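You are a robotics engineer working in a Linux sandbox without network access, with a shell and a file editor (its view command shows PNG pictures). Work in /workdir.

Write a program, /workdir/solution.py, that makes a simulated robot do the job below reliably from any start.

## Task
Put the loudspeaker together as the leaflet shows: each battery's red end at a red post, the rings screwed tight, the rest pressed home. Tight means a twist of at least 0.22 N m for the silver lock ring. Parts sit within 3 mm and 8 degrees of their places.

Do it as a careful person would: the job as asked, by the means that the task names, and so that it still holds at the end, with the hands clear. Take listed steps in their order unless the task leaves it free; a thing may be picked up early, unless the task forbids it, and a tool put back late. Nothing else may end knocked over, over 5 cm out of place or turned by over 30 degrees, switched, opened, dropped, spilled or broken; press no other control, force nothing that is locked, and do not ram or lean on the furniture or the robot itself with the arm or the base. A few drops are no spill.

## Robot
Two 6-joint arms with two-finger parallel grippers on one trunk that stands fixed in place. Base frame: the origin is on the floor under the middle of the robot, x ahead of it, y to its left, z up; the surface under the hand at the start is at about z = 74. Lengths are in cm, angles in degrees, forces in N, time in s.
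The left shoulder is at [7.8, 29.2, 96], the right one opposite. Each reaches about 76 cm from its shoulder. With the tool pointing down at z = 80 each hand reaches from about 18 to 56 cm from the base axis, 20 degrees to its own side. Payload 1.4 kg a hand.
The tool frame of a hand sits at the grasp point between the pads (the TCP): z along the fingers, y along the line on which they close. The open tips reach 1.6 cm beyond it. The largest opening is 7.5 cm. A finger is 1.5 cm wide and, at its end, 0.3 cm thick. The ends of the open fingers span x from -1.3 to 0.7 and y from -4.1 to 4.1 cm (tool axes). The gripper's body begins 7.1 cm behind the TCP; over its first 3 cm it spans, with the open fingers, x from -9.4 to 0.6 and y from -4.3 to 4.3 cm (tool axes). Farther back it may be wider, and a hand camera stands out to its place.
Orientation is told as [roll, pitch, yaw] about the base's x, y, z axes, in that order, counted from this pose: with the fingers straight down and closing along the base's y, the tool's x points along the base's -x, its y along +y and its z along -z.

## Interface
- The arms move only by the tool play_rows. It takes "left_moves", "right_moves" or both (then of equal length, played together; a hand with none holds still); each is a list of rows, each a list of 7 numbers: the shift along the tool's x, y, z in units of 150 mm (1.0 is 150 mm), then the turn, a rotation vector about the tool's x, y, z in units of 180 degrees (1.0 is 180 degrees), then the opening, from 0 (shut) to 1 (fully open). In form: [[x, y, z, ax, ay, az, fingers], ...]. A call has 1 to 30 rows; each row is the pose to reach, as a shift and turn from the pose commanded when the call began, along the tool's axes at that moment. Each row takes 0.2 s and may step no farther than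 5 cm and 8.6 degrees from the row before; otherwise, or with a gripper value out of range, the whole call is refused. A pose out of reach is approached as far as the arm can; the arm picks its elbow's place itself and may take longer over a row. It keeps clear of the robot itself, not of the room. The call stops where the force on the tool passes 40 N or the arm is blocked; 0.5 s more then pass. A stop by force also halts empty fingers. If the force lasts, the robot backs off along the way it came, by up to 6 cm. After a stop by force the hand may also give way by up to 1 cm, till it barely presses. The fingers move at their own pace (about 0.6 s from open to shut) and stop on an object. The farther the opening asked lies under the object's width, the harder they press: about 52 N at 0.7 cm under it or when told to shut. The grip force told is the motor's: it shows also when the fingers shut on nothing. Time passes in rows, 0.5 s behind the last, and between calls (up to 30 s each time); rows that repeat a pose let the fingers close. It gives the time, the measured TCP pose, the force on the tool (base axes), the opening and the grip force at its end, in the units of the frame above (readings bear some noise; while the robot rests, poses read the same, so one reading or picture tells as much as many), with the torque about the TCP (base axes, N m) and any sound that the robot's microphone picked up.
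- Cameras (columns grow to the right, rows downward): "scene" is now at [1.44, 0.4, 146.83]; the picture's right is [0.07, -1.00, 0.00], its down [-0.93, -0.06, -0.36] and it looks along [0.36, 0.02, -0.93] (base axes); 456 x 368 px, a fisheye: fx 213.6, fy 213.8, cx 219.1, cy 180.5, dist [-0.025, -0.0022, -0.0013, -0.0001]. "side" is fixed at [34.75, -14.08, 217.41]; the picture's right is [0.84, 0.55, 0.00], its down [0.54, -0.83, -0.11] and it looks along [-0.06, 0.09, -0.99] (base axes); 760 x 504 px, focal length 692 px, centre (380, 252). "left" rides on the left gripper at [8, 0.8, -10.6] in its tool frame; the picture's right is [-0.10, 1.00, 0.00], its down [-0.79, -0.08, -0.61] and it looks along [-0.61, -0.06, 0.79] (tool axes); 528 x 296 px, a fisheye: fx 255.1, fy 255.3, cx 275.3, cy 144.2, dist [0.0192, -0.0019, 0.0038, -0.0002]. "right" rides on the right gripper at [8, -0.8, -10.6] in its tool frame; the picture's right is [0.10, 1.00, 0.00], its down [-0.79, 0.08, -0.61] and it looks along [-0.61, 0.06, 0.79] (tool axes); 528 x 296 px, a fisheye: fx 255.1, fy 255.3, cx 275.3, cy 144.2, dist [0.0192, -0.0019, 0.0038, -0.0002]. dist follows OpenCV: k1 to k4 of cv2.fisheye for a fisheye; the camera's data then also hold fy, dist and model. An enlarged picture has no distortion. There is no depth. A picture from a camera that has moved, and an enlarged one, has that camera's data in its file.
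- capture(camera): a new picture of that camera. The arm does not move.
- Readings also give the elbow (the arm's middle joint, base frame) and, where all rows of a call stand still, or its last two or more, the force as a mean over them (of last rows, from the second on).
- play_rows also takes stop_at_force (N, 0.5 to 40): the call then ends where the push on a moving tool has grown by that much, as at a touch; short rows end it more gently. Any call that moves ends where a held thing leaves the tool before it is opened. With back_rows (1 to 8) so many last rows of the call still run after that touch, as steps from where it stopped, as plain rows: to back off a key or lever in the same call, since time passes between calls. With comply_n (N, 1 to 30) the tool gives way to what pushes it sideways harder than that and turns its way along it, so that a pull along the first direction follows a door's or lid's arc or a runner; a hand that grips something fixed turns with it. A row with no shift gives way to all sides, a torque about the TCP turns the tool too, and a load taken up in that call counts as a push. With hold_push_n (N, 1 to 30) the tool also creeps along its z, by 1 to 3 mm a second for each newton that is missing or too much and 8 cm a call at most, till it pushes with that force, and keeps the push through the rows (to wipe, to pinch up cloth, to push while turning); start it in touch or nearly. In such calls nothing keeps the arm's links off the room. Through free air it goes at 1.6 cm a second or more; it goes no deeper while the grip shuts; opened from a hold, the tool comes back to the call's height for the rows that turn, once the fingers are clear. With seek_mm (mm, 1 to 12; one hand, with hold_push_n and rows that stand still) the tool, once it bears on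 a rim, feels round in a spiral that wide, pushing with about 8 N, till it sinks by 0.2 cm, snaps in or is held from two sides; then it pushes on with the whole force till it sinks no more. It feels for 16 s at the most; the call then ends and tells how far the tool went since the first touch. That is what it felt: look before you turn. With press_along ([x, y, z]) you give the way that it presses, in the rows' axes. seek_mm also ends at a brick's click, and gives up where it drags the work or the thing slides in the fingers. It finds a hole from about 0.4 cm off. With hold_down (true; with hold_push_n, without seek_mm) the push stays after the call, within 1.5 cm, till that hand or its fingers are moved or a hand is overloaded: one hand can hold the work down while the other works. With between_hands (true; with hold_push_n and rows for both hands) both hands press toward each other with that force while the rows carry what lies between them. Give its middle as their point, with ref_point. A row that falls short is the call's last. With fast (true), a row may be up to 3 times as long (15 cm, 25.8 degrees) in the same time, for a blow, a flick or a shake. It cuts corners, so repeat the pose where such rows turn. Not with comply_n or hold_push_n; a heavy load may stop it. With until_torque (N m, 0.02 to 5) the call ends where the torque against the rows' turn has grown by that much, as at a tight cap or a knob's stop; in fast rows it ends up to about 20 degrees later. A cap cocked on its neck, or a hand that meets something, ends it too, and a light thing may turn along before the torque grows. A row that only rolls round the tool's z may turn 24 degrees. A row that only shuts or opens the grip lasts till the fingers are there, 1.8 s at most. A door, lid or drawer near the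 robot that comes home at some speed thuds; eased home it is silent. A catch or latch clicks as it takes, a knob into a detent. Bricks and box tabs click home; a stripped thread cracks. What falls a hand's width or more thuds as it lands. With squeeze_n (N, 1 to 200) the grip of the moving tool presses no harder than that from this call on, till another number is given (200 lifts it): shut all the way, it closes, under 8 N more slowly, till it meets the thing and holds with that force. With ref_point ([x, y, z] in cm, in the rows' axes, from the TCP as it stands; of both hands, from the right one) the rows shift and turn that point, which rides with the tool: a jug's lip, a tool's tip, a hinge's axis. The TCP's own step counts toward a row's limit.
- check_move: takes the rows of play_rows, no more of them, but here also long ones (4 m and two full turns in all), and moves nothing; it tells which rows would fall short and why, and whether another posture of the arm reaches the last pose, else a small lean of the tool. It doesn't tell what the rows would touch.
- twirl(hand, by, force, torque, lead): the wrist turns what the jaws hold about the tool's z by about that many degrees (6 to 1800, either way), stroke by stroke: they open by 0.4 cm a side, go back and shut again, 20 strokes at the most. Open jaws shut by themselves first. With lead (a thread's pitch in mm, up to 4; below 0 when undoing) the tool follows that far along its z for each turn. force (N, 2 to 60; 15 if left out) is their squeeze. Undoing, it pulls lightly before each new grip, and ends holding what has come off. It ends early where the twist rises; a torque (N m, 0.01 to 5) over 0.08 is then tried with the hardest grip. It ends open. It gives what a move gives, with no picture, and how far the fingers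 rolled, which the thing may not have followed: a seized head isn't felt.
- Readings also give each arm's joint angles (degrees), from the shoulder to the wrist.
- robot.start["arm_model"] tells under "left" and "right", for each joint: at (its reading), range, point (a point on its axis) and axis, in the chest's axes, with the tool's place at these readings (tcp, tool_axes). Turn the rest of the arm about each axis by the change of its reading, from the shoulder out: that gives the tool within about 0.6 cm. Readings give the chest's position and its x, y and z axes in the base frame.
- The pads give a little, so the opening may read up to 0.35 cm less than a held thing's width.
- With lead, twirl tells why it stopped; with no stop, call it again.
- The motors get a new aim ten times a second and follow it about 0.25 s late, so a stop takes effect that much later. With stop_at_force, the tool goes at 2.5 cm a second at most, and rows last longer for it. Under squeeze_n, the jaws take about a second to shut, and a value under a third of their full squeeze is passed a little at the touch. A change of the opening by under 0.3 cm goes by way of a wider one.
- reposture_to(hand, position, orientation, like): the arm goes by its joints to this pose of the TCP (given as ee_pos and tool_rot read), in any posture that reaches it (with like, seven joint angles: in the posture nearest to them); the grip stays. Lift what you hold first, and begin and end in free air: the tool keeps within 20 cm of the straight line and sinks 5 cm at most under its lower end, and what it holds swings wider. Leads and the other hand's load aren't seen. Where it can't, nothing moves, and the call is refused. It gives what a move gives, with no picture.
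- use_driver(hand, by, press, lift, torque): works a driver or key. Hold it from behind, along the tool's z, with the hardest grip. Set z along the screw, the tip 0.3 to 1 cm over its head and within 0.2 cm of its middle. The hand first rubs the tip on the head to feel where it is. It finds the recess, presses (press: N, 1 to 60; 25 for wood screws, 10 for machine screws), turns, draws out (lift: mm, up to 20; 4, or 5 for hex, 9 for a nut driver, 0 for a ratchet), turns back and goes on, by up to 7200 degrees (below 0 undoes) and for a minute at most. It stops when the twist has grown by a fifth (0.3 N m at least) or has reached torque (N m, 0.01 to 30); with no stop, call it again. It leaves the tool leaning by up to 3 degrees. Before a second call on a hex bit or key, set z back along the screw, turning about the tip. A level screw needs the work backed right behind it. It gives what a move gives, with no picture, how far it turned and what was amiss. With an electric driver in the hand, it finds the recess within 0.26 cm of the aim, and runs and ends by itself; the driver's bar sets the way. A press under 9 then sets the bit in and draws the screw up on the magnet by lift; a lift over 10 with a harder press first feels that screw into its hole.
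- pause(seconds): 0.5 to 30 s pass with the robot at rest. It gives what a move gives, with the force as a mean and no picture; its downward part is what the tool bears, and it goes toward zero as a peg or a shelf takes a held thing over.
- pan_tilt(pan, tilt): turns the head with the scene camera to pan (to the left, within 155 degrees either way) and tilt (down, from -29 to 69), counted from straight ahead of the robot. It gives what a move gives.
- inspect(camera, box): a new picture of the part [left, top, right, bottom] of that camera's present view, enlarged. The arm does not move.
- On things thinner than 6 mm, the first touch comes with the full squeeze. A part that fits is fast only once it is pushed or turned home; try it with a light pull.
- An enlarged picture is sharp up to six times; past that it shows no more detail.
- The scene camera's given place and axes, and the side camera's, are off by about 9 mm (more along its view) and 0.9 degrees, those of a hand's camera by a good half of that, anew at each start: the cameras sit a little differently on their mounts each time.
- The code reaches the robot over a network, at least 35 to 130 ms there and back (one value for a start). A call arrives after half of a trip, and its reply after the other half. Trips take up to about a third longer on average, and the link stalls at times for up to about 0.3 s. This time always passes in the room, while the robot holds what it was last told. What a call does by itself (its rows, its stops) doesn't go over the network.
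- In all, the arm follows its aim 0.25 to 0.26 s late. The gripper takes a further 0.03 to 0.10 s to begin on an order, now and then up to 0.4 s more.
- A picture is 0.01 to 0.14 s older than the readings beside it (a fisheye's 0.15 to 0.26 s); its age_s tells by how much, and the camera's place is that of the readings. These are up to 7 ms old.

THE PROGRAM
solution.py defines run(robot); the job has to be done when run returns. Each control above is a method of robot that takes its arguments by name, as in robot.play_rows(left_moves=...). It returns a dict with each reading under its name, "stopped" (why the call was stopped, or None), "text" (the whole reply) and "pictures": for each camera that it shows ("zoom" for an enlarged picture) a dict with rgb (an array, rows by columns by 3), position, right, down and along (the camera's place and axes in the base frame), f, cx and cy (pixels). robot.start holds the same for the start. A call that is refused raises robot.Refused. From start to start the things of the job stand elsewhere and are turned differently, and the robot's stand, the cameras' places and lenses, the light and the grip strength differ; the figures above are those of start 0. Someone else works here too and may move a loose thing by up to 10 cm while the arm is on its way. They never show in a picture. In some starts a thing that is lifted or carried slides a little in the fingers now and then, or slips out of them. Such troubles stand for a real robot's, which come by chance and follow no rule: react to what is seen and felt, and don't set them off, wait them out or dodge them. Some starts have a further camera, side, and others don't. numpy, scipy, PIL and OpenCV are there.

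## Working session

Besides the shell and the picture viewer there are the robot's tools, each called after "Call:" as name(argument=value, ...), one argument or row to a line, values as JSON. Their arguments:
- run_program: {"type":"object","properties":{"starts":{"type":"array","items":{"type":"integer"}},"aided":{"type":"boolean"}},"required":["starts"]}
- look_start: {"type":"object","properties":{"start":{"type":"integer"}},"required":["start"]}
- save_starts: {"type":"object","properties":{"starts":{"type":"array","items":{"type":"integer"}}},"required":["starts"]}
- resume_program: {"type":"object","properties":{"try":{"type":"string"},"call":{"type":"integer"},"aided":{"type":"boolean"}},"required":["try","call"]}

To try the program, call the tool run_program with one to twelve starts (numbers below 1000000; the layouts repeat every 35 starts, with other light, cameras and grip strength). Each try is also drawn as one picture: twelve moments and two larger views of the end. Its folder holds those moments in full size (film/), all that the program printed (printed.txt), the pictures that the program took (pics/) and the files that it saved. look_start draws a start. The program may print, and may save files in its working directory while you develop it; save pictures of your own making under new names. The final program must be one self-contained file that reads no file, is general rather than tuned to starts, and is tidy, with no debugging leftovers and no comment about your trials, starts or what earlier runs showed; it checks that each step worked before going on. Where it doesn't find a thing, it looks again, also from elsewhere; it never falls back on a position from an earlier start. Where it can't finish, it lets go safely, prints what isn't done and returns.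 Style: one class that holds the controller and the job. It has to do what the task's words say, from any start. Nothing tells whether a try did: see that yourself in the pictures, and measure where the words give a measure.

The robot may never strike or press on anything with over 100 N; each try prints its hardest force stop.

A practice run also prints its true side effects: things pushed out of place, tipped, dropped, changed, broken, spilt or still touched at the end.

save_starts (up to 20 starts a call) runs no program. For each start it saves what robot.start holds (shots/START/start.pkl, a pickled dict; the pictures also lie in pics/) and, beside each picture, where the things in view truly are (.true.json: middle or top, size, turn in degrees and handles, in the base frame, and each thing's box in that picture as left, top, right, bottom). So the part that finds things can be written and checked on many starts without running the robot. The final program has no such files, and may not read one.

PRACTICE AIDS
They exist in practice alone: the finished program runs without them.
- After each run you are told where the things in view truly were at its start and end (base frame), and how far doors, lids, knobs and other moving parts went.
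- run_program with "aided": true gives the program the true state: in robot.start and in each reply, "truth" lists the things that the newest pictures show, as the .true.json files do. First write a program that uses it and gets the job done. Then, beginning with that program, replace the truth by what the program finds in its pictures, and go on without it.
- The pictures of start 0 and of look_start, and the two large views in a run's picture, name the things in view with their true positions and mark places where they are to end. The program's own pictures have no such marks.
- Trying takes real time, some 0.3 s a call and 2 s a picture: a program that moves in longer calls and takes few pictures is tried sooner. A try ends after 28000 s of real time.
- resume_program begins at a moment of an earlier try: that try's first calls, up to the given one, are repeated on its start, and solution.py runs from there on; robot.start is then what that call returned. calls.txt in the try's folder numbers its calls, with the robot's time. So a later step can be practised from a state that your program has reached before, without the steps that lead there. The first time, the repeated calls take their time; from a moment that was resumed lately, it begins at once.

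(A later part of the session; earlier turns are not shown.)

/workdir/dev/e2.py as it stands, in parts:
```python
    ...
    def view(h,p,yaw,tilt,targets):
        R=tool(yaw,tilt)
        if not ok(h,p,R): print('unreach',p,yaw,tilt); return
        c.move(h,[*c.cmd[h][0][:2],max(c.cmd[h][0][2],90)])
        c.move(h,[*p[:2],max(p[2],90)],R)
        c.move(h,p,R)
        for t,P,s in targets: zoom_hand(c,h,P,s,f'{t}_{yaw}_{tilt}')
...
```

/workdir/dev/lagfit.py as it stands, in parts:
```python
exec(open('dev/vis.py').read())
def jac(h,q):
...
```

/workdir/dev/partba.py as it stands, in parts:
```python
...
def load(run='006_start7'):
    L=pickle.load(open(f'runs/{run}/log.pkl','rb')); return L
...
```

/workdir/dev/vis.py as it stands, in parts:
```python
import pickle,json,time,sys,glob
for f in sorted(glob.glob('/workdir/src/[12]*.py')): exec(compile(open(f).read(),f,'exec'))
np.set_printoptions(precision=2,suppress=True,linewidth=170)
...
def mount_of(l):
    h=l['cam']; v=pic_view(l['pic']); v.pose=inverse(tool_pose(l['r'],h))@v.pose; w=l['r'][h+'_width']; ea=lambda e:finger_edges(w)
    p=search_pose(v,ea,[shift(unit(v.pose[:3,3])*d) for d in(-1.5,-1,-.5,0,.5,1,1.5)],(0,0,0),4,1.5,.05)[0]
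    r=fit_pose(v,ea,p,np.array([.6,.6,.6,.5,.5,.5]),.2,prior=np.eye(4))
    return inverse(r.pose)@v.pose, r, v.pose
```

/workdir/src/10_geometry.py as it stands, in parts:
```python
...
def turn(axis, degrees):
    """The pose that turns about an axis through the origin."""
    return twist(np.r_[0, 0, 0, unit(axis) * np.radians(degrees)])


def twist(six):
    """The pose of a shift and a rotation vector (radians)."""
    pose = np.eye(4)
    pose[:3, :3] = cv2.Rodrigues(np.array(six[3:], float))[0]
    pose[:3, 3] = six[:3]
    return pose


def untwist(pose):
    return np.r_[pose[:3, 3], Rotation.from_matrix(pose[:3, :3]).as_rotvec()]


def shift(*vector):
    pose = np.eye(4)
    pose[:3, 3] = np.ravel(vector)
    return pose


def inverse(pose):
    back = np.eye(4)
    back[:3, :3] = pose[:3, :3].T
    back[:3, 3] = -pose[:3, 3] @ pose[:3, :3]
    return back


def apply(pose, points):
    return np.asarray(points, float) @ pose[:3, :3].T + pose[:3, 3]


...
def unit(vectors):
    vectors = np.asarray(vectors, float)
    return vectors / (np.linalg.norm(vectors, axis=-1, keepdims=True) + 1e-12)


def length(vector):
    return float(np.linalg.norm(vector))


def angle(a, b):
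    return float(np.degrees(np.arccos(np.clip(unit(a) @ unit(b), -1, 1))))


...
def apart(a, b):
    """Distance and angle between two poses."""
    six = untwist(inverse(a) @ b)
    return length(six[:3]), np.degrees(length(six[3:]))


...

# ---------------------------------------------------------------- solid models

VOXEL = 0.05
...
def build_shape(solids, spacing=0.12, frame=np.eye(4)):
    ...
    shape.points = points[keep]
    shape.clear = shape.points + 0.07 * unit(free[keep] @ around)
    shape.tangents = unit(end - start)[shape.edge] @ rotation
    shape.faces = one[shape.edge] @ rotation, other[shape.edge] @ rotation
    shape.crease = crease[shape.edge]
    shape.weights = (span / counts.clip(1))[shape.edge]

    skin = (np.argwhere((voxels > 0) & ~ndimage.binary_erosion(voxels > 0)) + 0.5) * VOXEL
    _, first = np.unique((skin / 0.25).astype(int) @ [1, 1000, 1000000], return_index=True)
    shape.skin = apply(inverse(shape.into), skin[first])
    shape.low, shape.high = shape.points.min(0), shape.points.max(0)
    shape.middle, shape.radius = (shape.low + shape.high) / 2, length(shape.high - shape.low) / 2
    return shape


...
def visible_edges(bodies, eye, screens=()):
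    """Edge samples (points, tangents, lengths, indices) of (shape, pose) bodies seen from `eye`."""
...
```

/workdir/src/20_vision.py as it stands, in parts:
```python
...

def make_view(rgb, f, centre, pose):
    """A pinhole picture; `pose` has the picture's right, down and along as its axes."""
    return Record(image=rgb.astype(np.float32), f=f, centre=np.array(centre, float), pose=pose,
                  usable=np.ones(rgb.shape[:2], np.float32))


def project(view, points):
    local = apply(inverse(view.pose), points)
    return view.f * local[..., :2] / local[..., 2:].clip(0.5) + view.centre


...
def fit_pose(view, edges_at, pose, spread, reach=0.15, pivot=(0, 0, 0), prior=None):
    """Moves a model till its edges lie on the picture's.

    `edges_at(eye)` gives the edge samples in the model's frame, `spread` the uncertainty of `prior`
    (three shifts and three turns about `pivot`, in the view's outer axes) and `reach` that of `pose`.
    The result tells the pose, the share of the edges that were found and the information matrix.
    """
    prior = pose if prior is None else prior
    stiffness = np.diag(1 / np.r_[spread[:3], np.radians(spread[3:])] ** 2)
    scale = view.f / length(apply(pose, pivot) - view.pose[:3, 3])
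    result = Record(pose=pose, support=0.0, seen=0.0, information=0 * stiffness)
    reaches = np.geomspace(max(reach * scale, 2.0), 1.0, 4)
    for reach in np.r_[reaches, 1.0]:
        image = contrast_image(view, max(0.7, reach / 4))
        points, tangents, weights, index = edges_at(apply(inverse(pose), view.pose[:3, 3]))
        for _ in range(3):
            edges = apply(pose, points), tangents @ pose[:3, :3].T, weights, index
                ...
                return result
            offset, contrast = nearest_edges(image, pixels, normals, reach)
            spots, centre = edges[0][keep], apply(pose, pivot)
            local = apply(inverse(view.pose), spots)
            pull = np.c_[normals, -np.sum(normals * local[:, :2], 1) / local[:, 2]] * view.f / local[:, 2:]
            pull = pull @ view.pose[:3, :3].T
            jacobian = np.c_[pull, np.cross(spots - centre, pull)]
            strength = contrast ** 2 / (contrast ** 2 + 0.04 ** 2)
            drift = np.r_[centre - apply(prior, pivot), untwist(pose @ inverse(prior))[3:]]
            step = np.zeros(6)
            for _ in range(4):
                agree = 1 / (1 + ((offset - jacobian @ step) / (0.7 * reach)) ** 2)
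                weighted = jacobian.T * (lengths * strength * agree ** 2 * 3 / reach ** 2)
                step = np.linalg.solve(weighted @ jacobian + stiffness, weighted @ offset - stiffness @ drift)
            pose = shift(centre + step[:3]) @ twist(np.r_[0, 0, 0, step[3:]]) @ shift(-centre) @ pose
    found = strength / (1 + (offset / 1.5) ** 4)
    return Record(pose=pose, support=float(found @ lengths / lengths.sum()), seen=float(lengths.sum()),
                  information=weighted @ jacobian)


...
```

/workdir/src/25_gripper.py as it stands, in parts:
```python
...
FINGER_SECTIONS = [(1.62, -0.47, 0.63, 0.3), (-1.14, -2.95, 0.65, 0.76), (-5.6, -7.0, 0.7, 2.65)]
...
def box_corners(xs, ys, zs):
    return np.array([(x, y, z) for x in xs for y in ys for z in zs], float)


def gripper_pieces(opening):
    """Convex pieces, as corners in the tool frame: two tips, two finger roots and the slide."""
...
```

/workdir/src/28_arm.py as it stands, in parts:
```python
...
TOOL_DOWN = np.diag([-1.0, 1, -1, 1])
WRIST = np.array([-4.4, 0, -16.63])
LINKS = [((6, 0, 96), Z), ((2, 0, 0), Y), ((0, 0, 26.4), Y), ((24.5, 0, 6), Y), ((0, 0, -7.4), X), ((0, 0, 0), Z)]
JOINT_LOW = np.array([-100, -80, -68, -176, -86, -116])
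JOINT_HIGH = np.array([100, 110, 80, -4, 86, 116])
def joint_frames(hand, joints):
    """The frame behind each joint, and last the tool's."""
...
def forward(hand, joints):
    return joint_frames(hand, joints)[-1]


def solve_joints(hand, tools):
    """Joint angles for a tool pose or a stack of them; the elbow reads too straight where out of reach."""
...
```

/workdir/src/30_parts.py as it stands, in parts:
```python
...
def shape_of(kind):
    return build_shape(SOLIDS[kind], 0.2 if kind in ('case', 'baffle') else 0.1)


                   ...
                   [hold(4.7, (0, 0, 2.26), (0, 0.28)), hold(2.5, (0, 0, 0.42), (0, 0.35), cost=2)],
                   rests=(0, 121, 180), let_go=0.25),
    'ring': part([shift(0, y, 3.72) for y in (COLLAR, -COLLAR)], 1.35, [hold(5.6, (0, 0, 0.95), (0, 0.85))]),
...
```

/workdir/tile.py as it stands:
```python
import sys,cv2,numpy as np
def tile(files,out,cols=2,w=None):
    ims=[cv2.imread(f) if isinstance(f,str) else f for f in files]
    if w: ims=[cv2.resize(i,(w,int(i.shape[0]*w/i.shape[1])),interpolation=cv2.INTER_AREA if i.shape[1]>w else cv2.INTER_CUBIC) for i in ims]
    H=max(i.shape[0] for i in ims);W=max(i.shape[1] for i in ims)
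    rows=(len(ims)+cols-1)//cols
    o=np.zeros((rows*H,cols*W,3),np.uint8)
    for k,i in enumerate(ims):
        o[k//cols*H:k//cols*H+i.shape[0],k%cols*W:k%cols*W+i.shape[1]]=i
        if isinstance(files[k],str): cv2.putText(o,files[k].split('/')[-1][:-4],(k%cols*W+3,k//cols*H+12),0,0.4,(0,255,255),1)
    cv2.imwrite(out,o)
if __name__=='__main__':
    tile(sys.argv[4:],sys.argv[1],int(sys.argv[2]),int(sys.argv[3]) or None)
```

View /workdir/v.png

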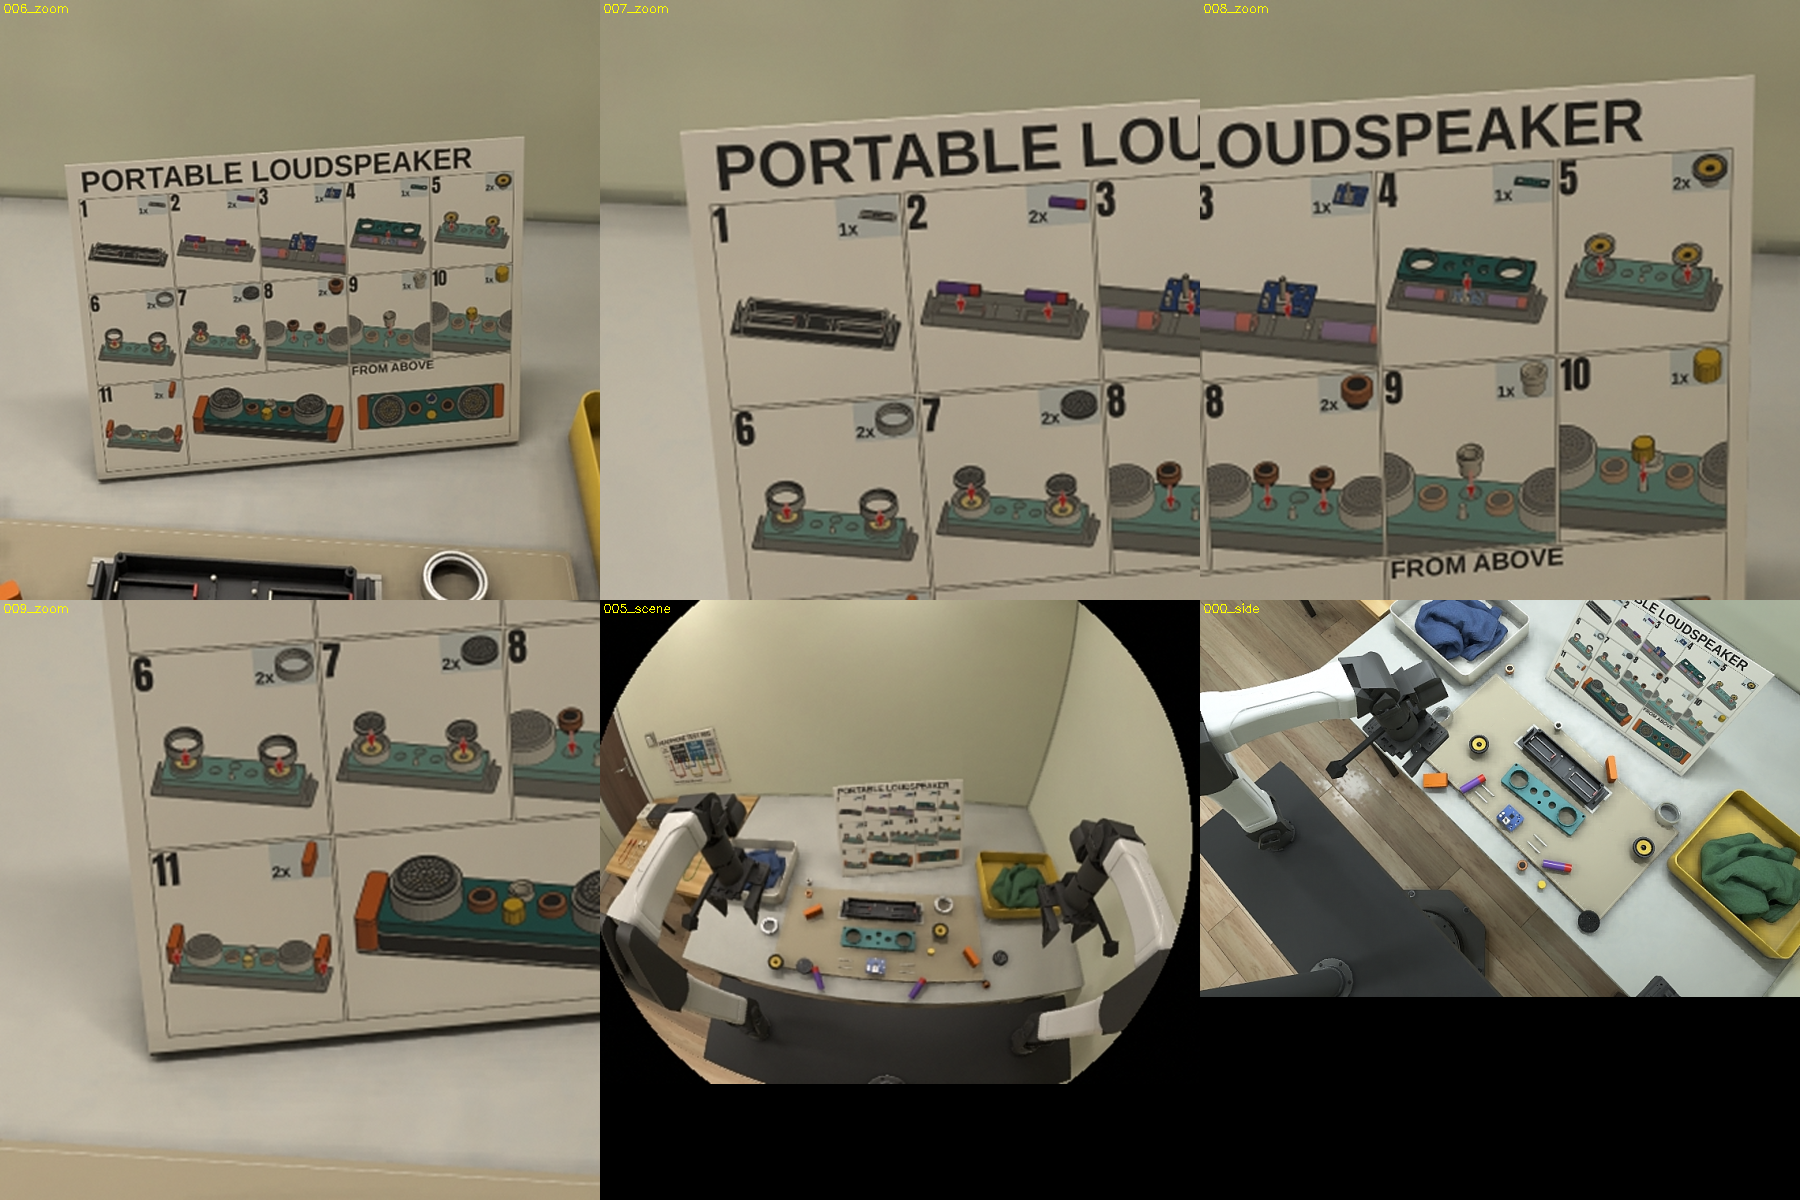

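```bash
cd /workdir && python3 - <<'E'
import pickle
s=pickle.load(open('shots/3/start.pkl','rb'))
for h in('left','right'):
    m=s['arm_model'][h]; print([(j['at'],j['range']) for j in (m['joints'] if 'joints' in m else m)])
print([k for k in s if k not in('pictures','text')]); print({k:v for k,v in s['pictures']['left'].items() if k!='rgb'})
print(s['text'][-600:])
E
sed -i 's/rests=(0, 121, 180)/rests=(0, 59, 180)/' src/30_parts.py; cat runs/007_start4/printed.txt | head -5; cat runs/006_start7/printed.txt | cut -c1-400 | head
```

```text
149.4443597793579
unreach [45, 0, 92] 0 0
STOP None ["right hand out of reach, approached as far as the arm can: row 2 (row 2: the arm would meet the robot's body; short by 2.3 cm and 0.0 degrees)"]
137.63558387756348Traceback (most recent call last):
  File "<stdin>", line 4, in <module>
TypeError: string indices must be integers, not 'str'
```

```bash
cd /workdir && python3 - <<'E'
import pickle
s=pickle.load(open('shots/3/start.pkl','rb'))
print(s['arm_model']['left'])
print([k for k in s if k not in('pictures','text')]); print({k:v for k,v in s['pictures']['left'].items() if k!='rgb'})
E
```

```text
{'at': [16.78, 14.36, 0.0, 91.35, 75.31, 89.7, 16.38], 'range': [[-148.0, 173.0], [-88.0, 118.0], [0.0, 0.0], [2.0, 175.0], [-88.0, 88.0], [2.0, 178.0], [-118.0, 118.0]], 'point': [[6.0, 30.0, -4.09], [7.91, 29.42, 0.0], [7.91, 29.42, 0.0], [14.18, 27.53, 25.57], [38.32, 20.25, 24.71], [41.98, 19.15, 17.24], [38.13, 20.29, 13.79]], 'axis': [[0.0, 0.0, -1.0], [0.2887, 0.9574, 0.0], [0.0, 0.0, 0.0], [0.2887, 0.9574, 0.0], [0.2887, 0.9574, 0.0], [0.9573, -0.2886, -0.0179], [0.0187, -0.0002, 0.9998]], 'slides': [False, False, False, False, False, False, False], 'tcp': [33.48, 20.33, 0.77], 'tool_axes': [[-0.9998, 0.007, 0.0187], [0.007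, 1.0, 0.0], [-0.0187, 0.0002, -0.9998]]}
['stopped', 't', 'left_ee_pos', 'left_tool_rot', 'left_ft_force', 'left_moment', 'left_width', 'left_grasp_force', 'left_joint angles', 'left_elbow', 'right_ee_pos', 'right_tool_rot', 'right_ft_force', 'right_moment', 'right_width', 'right_grasp_force', 'right_joint angles', 'right_elbow', 'chest position', 'chest axes', 'head pan, tilt', 'arm_model']
{'position': array([ 25.82,  21.12, 107.6 ]), 'right': array([ 0.1055,  0.9944, -0.0038]), 'down': array([ 0.7966, -0.0822,  0.599 ]), 'along': array([ 0.5953, -0.0662, -0.8008]), 'f': 255.1, 'cx': 275.3, 'cy': 144.2, 'fy': 255.3, 'dist': array([ 0.0192, -0.0019,  0.0038, -0.0002]), 'model': 'fisheye', 'age_s': 0.184}
```

```bash
cd /workdir && python3 - <<'E'
import re
p='src/10_geometry.py'; s=open(p).read()
s=s.replace("""    _, first = np.unique((skin / 0.25).astype(int) @ [1, 1000, 1000000], return_index=True)
    shape.skin = apply(inverse(shape.into), skin[first])
""","""    shape.skin, shape.specks = (apply(inverse(shape.into), thinned(skin, gap)) for gap in (0.1, 0.35))
""")
s=s.replace("""# ---------------------------------------------------------------- solid models
""","""def thinned(points, gap):
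    \"\"\"One of the points from each cell of a grid.\"\"\"
    _, first = np.unique(np.floor(points / gap) @ [1, 1e4, 1e8], return_index=True)
    return points[first]


def motion_about(point, six):
    \"\"\"The pose that turns about a point and shifts it.\"\"\"
    return shift(point + six[:3]) @ twist(np.r_[0, 0, 0, six[3:]]) @ shift(-point)


def motion_between(pivot, before, after):
    \"\"\"Shift of a body's pivot and its turn, in outer axes.\"\"\"
    return np.r_[apply(after, pivot) - apply(before, pivot), untwist(after @ inverse(before))[3:]]


def covariance(shifts, turns):
    return np.diag(np.r_[np.broadcast_to(shifts, 3), np.radians(np.broadcast_to(turns, 3))] ** 2)


# ---------------------------------------------------------------- solid models
""")
open(p,'w').write(s)
p='src/20_vision.py'; s=open(p).read()
s=s.replace("""    `edges_at(eye)` gives the edge samples in the model's frame, `spread` the uncertainty of `prior`
    (three shifts and three turns about `pivot`, in the view's outer axes) and `reach` that of `pose`.""",
"""    `edges_at(eye)` gives the edge samples in the model's frame, `spread` the covariance of `prior`
    (shifts and turns about `pivot`, in the view's outer axes) and `reach` how far `pose` may be off.""")
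s=s.replace("stiffness = np.diag(1 / np.r_[spread[:3], np.radians(spread[3:])] ** 2)","stiffness = np.linalg.inv(spread)")
s=s.replace("drift = np.r_[centre - apply(prior, pivot), untwist(pose @ inverse(prior))[3:]]","drift = motion_between(pivot, prior, pose)")
s=s.replace("pose = shift(centre + step[:3]) @ twist(np.r_[0, 0, 0, step[3:]]) @ shift(-centre) @ pose","pose = motion_about(centre, step) @ pose")
s=s.replace("""def make_view(rgb, f, centre, pose):""","""def edge_source(bodies, screens=()):
    \"\"\"A function that gives the visible edges for an eye, worked out anew only when the eye has moved.\"\"\"
    known = []

    def edges_at(eye):
        if not known or length(eye - known[0]) > 0.02 * length(eye - apply(bodies[0][1], bodies[0][0].middle)):
            known[:] = eye, visible_edges(bodies, eye, screens)
        return known[1]
    return edges_at


def make_view(rgb, f, centre, pose):""")
s=s.replace("""def project(view, points):""","""def view_of(picture):
    pose = shift(picture['position'])
    pose[:3, :3] = Rotation.from_matrix(np.c_[picture['right'], picture['down'], picture['along']]).as_matrix()
    return make_view(picture['rgb'], picture['f'], (picture['cx'] - 0.5, picture['cy'] - 0.5), pose)


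def seen_from(view, pose):
    \"\"\"The same picture with another camera pose and a mask of its own.\"\"\"
    return Record(**{**vars(view), 'pose': pose, 'usable': view.usable.copy()})


def zoom_box(lens, direction, half_angle, least):
    \"\"\"The part of a fisheye's picture that lies round a direction given in the camera's axes.\"\"\"
    size = np.array(lens['rgb'].shape[1::-1])
    middle = [lens['cx'], lens['cy']] + lens['f'] * np.radians(angle(direction, Z)) * unit(direction[:2])
    half = np.minimum(max(lens['f'] * half_angle, least / 2), size / 2)
    middle = middle.clip(half, size - half)
    return [int(edge) for edge in (*(middle - half), *(middle + half))]


def project(view, points):""")
open(p,'w').write(s)
p='dev/vis.py'; s=open(p).read()
s=s.replace("src/[12]*.py","src/[1-4]*.py").replace("np.array([.6,.6,.6,.5,.5,.5])","covariance(.6,.5)")
open(p,'w').write(s)
E
cat >> src/25_gripper.py <<'E'


CAMERA_BOX = box_corners((6.6, 9.4), (-2.1, 2.1), (-9.2, -12.2))


def filled(corners, gap):
    """Points on the sides of a box with eight corners, about `gap` apart."""
    grid = corners.reshape(2, 2, 2, 3)
    counts = [int(np.linalg.norm(np.diff(grid, axis=k), axis=-1).max() / gap) + 2 for k in range(3)]
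    blends = [np.c_[np.linspace(1, 0, n), np.linspace(0, 1, n)] for n in counts]
    points = np.einsum('ai,bj,ck,ijkd->abcd', *blends, grid)
    side = np.ones(counts, bool)
    side[1:-1, 1:-1, 1:-1] = False
    return points[side]


@lru_cache(None)
def gripper_points(narrow, wide):
    """Points on the fingertips and on the rest of the hand while the jaws move between two openings."""
    tips, rest = [], [filled(gripper_pieces(wide)[-1], 2.0), filled(CAMERA_BOX, 1.5),
                      filled(box_corners((-8, -0.5), (-3.5, 3.5), (-10, -21)), 3.6),
                      np.linspace((1, 0, -11), (6.5, 0, -11), 5)]
    for side in (1, -1):
        for z in np.arange(1.62, -5.6, -0.3):
            back, front, thick = (np.interp(-z, *np.array(FINGER_SECTIONS).T[[0, k]] * [[-1], [1]]) for k in (1, 2, 3))
            xs = np.linspace(back, front, 4 if z > 1.5 else 3)
            if z > -1.2:
                tips += [(x, side * (wide / 2 + thick), z) for x in xs]
                tips += [(x, side * narrow / 2, z) for x in (xs if z > 1.5 else (back, front))]
            elif round(z / 0.3) % 2:
                rest.append([(x, side * y, z) for x in xs for y in (narrow / 2, wide / 2 + thick)])
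    return np.array(tips), np.vstack(rest)


def depth_in_finger(points):
    """How far points lie inside the outline of a finger's face."""
    x, z = points[..., 0], points[..., 2]
    return np.minimum(np.minimum(0.63 - x, 1.6 - z), 0.744 * (x + 0.47) + 0.668 * (1.6 - z))
E
cat > src/35_planning.py <<'E'


# ---------------------------------------------------------------- heights and clearance

CELL = 0.125
MAP_CORNER, MAP_SIZE = np.array([0.0, -70.0]), (760, 1120)
MARGINS = (0.04, 0.15, 0.3, 0.6, 1.2, 2.4)
CROWDING = (np.inf, 3.0, 1.0, 0.4, 0.15, 0.0)


def cells_of(points):
    cell = ((points[..., :2] - MAP_CORNER) / CELL).astype(np.int32)
    return cell[..., 0].clip(0, MAP_SIZE[0] - 1), cell[..., 1].clip(0, MAP_SIZE[1] - 1)


def widened(heights, radius):
    size = 2 * int(round(radius / CELL)) + 1
    return cv2.dilate(heights, cv2.getStructuringElement(cv2.MORPH_ELLIPSE, (size, size)))


def relief(ground, things):
    """Height maps of the ground with the things on it, one for each margin of safety."""
    sure, loose = ground.copy(), np.zeros_like(ground)
    for thing in things:
        points = apply(thing.pose, shape_of(thing.kind).skin)
        np.maximum.at(sure if thing.seated else loose, cells_of(points), points[:, 2])
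    heights = np.maximum(sure, widened(loose, 0.25))
    return np.array([widened(heights, margin) + np.float32(margin) for margin in MARGINS])


def gaps(heights, tools, points):
    """The least height of points, carried by each of a stack of tool poses, over a height map."""
    spots = np.einsum('nij,pj->npi', tools[:, :3, :3].astype(np.float32), points.astype(np.float32), optimize=True)
    spots += tools[:, None, :3, 3].astype(np.float32)
    return (spots[..., 2] - heights[cells_of(spots)]).min(1)


def crowding_cost(maps, tools, narrow, wide):
    """How close the hand comes to anything at each pose; infinite where it would touch."""
    cost = np.zeros(len(tools))
    for points, spare in zip(gripper_points(round(narrow, 1), round(wide, 1)), (0, 2)):
        near = np.flatnonzero(np.isfinite(cost))
        for level in range(4 - spare // 2, -1, -1):
            near = near[gaps(maps[level + spare], tools[near], points) < 0] if len(near) else near
            cost[near] += CROWDING[level]
    return cost


def posture_cost(arm, tools):
    """How awkward each tool pose is for an arm; infinite where it is out of reach."""
    true = solve_joints(arm.name, shift(-arm.errors[BASE]) @ tools)
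    read = true - arm.errors[OFFSET]
    room = np.minimum(read - JOINT_LOW, JOINT_HIGH - read)
    room[..., 2] = np.minimum(room[..., 2], true[..., 2] - JOINT_LOW[2])
    cost = np.sum((1 - room / [12, 12, 35, 12, 12, 25]).clip(0) ** 2 * [2, 2, 4, 2, 2, 2], -1)
    lean = np.degrees(np.arcsin(-tools[..., 2, 0].clip(-1, 1)))
    cost += ((lean - 12) / 22) ** 2 + (tools[..., 2, 1] / 0.3) ** 2
    wrist = tools[..., :3, 3] + tools[..., :3, :3] @ WRIST
    camera = tools[..., :3, 3] + tools[..., :3, :3] @ CAMERA_BOX.mean(0)
    cramped = (np.minimum(camera[..., 0], wrist[..., 0] - 3) < 11) | (tools[..., 2, 2] > -0.5)
    return np.where((room.min(-1) < 2) | cramped, np.inf, cost)


def way_out(tools):
    """The direction in which the jaws leave a thing: as nearly upward as their faces allow."""
    closing = tools[..., :3, 1]
    return unit(Z - closing * closing[..., 2:])


def stance_cost(arm, maps, tools, width, spare):
    """The cost of working at each tool pose with the jaws `spare` wider than a thing."""
    above = tools.copy()
    above[:, :3, 3] += 2.5 * way_out(tools)
    cost = np.maximum(posture_cost(arm, tools), posture_cost(arm, above))
    able = np.flatnonzero(np.isfinite(cost))
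    cost[able] += crowding_cost(maps, tools[able], width, min(width + spare, 7.5))
    return cost


# ---------------------------------------------------------------- grasps

@lru_cache(None)
def grasps_of(kind):
    """Ways to hold a part: tool poses in its frame, with their widths and costs."""
    specks = shape_of(kind).specks
    tools, widths, costs = [], [], []
    for pinch in PARTS[kind].holds:
        across, along = pinch.reach
        patch = np.array([(x, 0, z) for x in np.linspace(-across, across, 15 if across else 1)
                          for z in np.linspace(-along, along, 15)])
        for swung in range(-180, 180, 6 if len(pinch.frames) < 3 else 9):
            attitude = turn(Y, swung) @ TOOL_DOWN
            for tool, cost in pinches(attitude, patch, pinch.reach):
                for frame in pinch.frames:
                    local = apply(inverse(frame @ tool), specks)
                    beside = np.abs(local[:, 1]) - pinch.width / 2
                    if not np.any((beside > 0.08) & (beside < 2) & (depth_in_finger(local) > -0.15)):
                        tools.append(frame @ tool)
                        widths.append(pinch.width)
                        costs.append(cost + pinch.cost)
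    return Record(tools=np.array(tools), widths=np.array(widths), costs=np.array(costs))


def pinches(attitude, patch, reach):
    """Places of the tool, at one attitude, at which the pads cover enough of a patch."""
    found = {}
    for down in (Z, -Z, X, -X):
        ahead = -down @ attitude[:3, 2]
        if ahead < 0.55:
            continue
        aside = np.cross(Y, down)
        tip = attitude[:3, :3] @ [0.05 - 0.45 * down @ attitude[:3, 0], 0, 1.6]
        half, broad = np.abs(down)[[0, 2]] @ reach, np.abs(aside)[[0, 2]] @ reach
        for offset in (0,) if broad < 1 else (0, broad - 0.6, 0.6 - broad):
            for depth in (0.3, 0.45, 0.6, 0.8, 1.1, 1.5):
                tool = shift(down * (half - depth) + aside * offset - tip) @ attitude
                local = apply(inverse(tool), patch)
                inside = depth_in_finger(local) * (local[:, 0] > -1.0)
                if inside.max() > 0.15 and depth < 2 * half + 0.85:
                    span = length(np.ptp(local[inside > 0.05], axis=0))
                    cost = 0.12 / inside.max() ** 2 * 0.5 + 0.5 / (span + 0.1) + 0.2 * abs(offset)
                    found[depth, offset, tuple(down)] = tool, cost
    return found.values()
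E
cat >> src/28_arm.py <<'E'


# What is unknown about an arm: joint offsets, sag under its weight, play in the gears, the place of its
# base, and a remainder (shift and turn of the tool) that holds only near the present posture.
OFFSET, SAG, SLACK, BASE, REMAINDER = slice(0, 6), slice(6, 12), slice(12, 18), slice(18, 21), slice(21, 27)
PLAY = np.array([0.3, 0.2, 0.1, 0.55, 0.4, 1.7])
ERROR_SPREAD = np.r_[1.5, 1.5, 2, 3, 3, 3, 0, 0.5, 0.5, 1, 1, 0.5, 0.5 * PLAY, 1.2, 1.2, 0.4, [0.13] * 3, [0.007] * 3]
FRICTION = np.array([0.2, 1.15, 0.75, 0.5, 0.38, 0.35])
STIFFNESS = np.radians([80, 80, 80, 10, 10, 10])


def burden(joints):
    """The weight that each joint bears, in rough shares."""
    shoulder, elbow, pitch = np.radians(np.cumsum(joints[1:4]))
    roll, spin = np.radians(joints[4:])
    return np.array([0, np.sin(shoulder), np.cos(elbow), -np.sin(pitch), -np.sin(roll) * np.cos(pitch),
                     np.sin(pitch) * np.sin(spin)])


def joint_errors(arm, joints, slack):
    return arm.errors[OFFSET] + arm.errors[SAG] * burden(joints) - arm.errors[SLACK] * slack


def true_joints(arm):
    return arm.joints + joint_errors(arm, arm.joints, arm.slack)


def true_tool(arm):
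    tool = shift(arm.errors[BASE]) @ forward(arm.name, true_joints(arm))
    return motion_about(tool[:3, 3], arm.errors[REMAINDER]) @ tool


def true_joints_for(arm, tool):
    return solve_joints(arm.name, shift(-arm.errors[BASE]) @ motion_about(tool[:3, 3], -arm.errors[REMAINDER]) @ tool)


def jacobian(hand, joints, point):
    """Shift of a point on the tool (cm) and the tool's turn for each radian of each joint."""
    frames = joint_frames(hand, joints)
    axes = [frame[:3, :3] @ axis for frame, (_, axis) in zip(frames, LINKS)]
    return np.array([np.r_[np.cross(axis, point - frame[:3, 3]), axis] for frame, axis in zip(frames, axes)]).T


def error_effects(arm, point):
    """How each of an arm's errors shifts and turns the hand about a point."""
    per_degree = np.radians(jacobian(arm.name, true_joints(arm), point - arm.errors[BASE]))
    remainder = np.eye(6)
    remainder[:3, 3:] = np.cross(np.eye(3), point - true_tool(arm)[:3, 3]).T
    return np.hstack([per_degree, per_degree * burden(arm.joints), -per_degree * arm.slack, np.eye(6, 3), remainder])
E
python3 - <<'E'
exec(open('/workdir/dev/vis.py').read())
for k in PARTS:
    t=time.time(); s=shape_of(k); t1=time.time(); g=grasps_of(k); print(k,len(s.skin),len(s.specks),len(s.points),round(t1-t,2),len(g.costs),np.percentile(g.costs,[0,10,50,100]),round(time.time()-t1,2))
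print([len(p) for p in gripper_points(2,3)])
E
```

```text
battery 4820 378 3888 0.11 1596 [0.36 0.58 3.37 4.17] 0.23
board 5684 534 2004 0.03 6187 [0.4  0.46 0.74 3.87] 0.86
baffle 33640 2903 6000 0.32 1884 [0.28 0.35 1.99 4.66] 1.78
woofer 6178 619 3504 0.04 406 [0.84 0.88 1.06 5.6 ] 0.12
ring 8076 725 3888 0.04 380 [0.41 0.47 0.76 4.19] 0.06
grille 4834 435 1296 0.02 380 [0.62 0.67 0.85 3.77] 0.07
tweeter 1918 206 1680 0.02 1292 [0.62 0.76 2.41 3.77] 0.26
tube 2580 213 3024 0.03 1292 [0.64 0.78 2.4  3.83] 0.26
knob 1531 158 1356 0.01 1292 [0.42 0.63 2.41 3.68] 0.22
bumper 8020 754 1464 0.04 4104 [0.18 0.53 1.28 3.14] 0.75
[106, 327]
```

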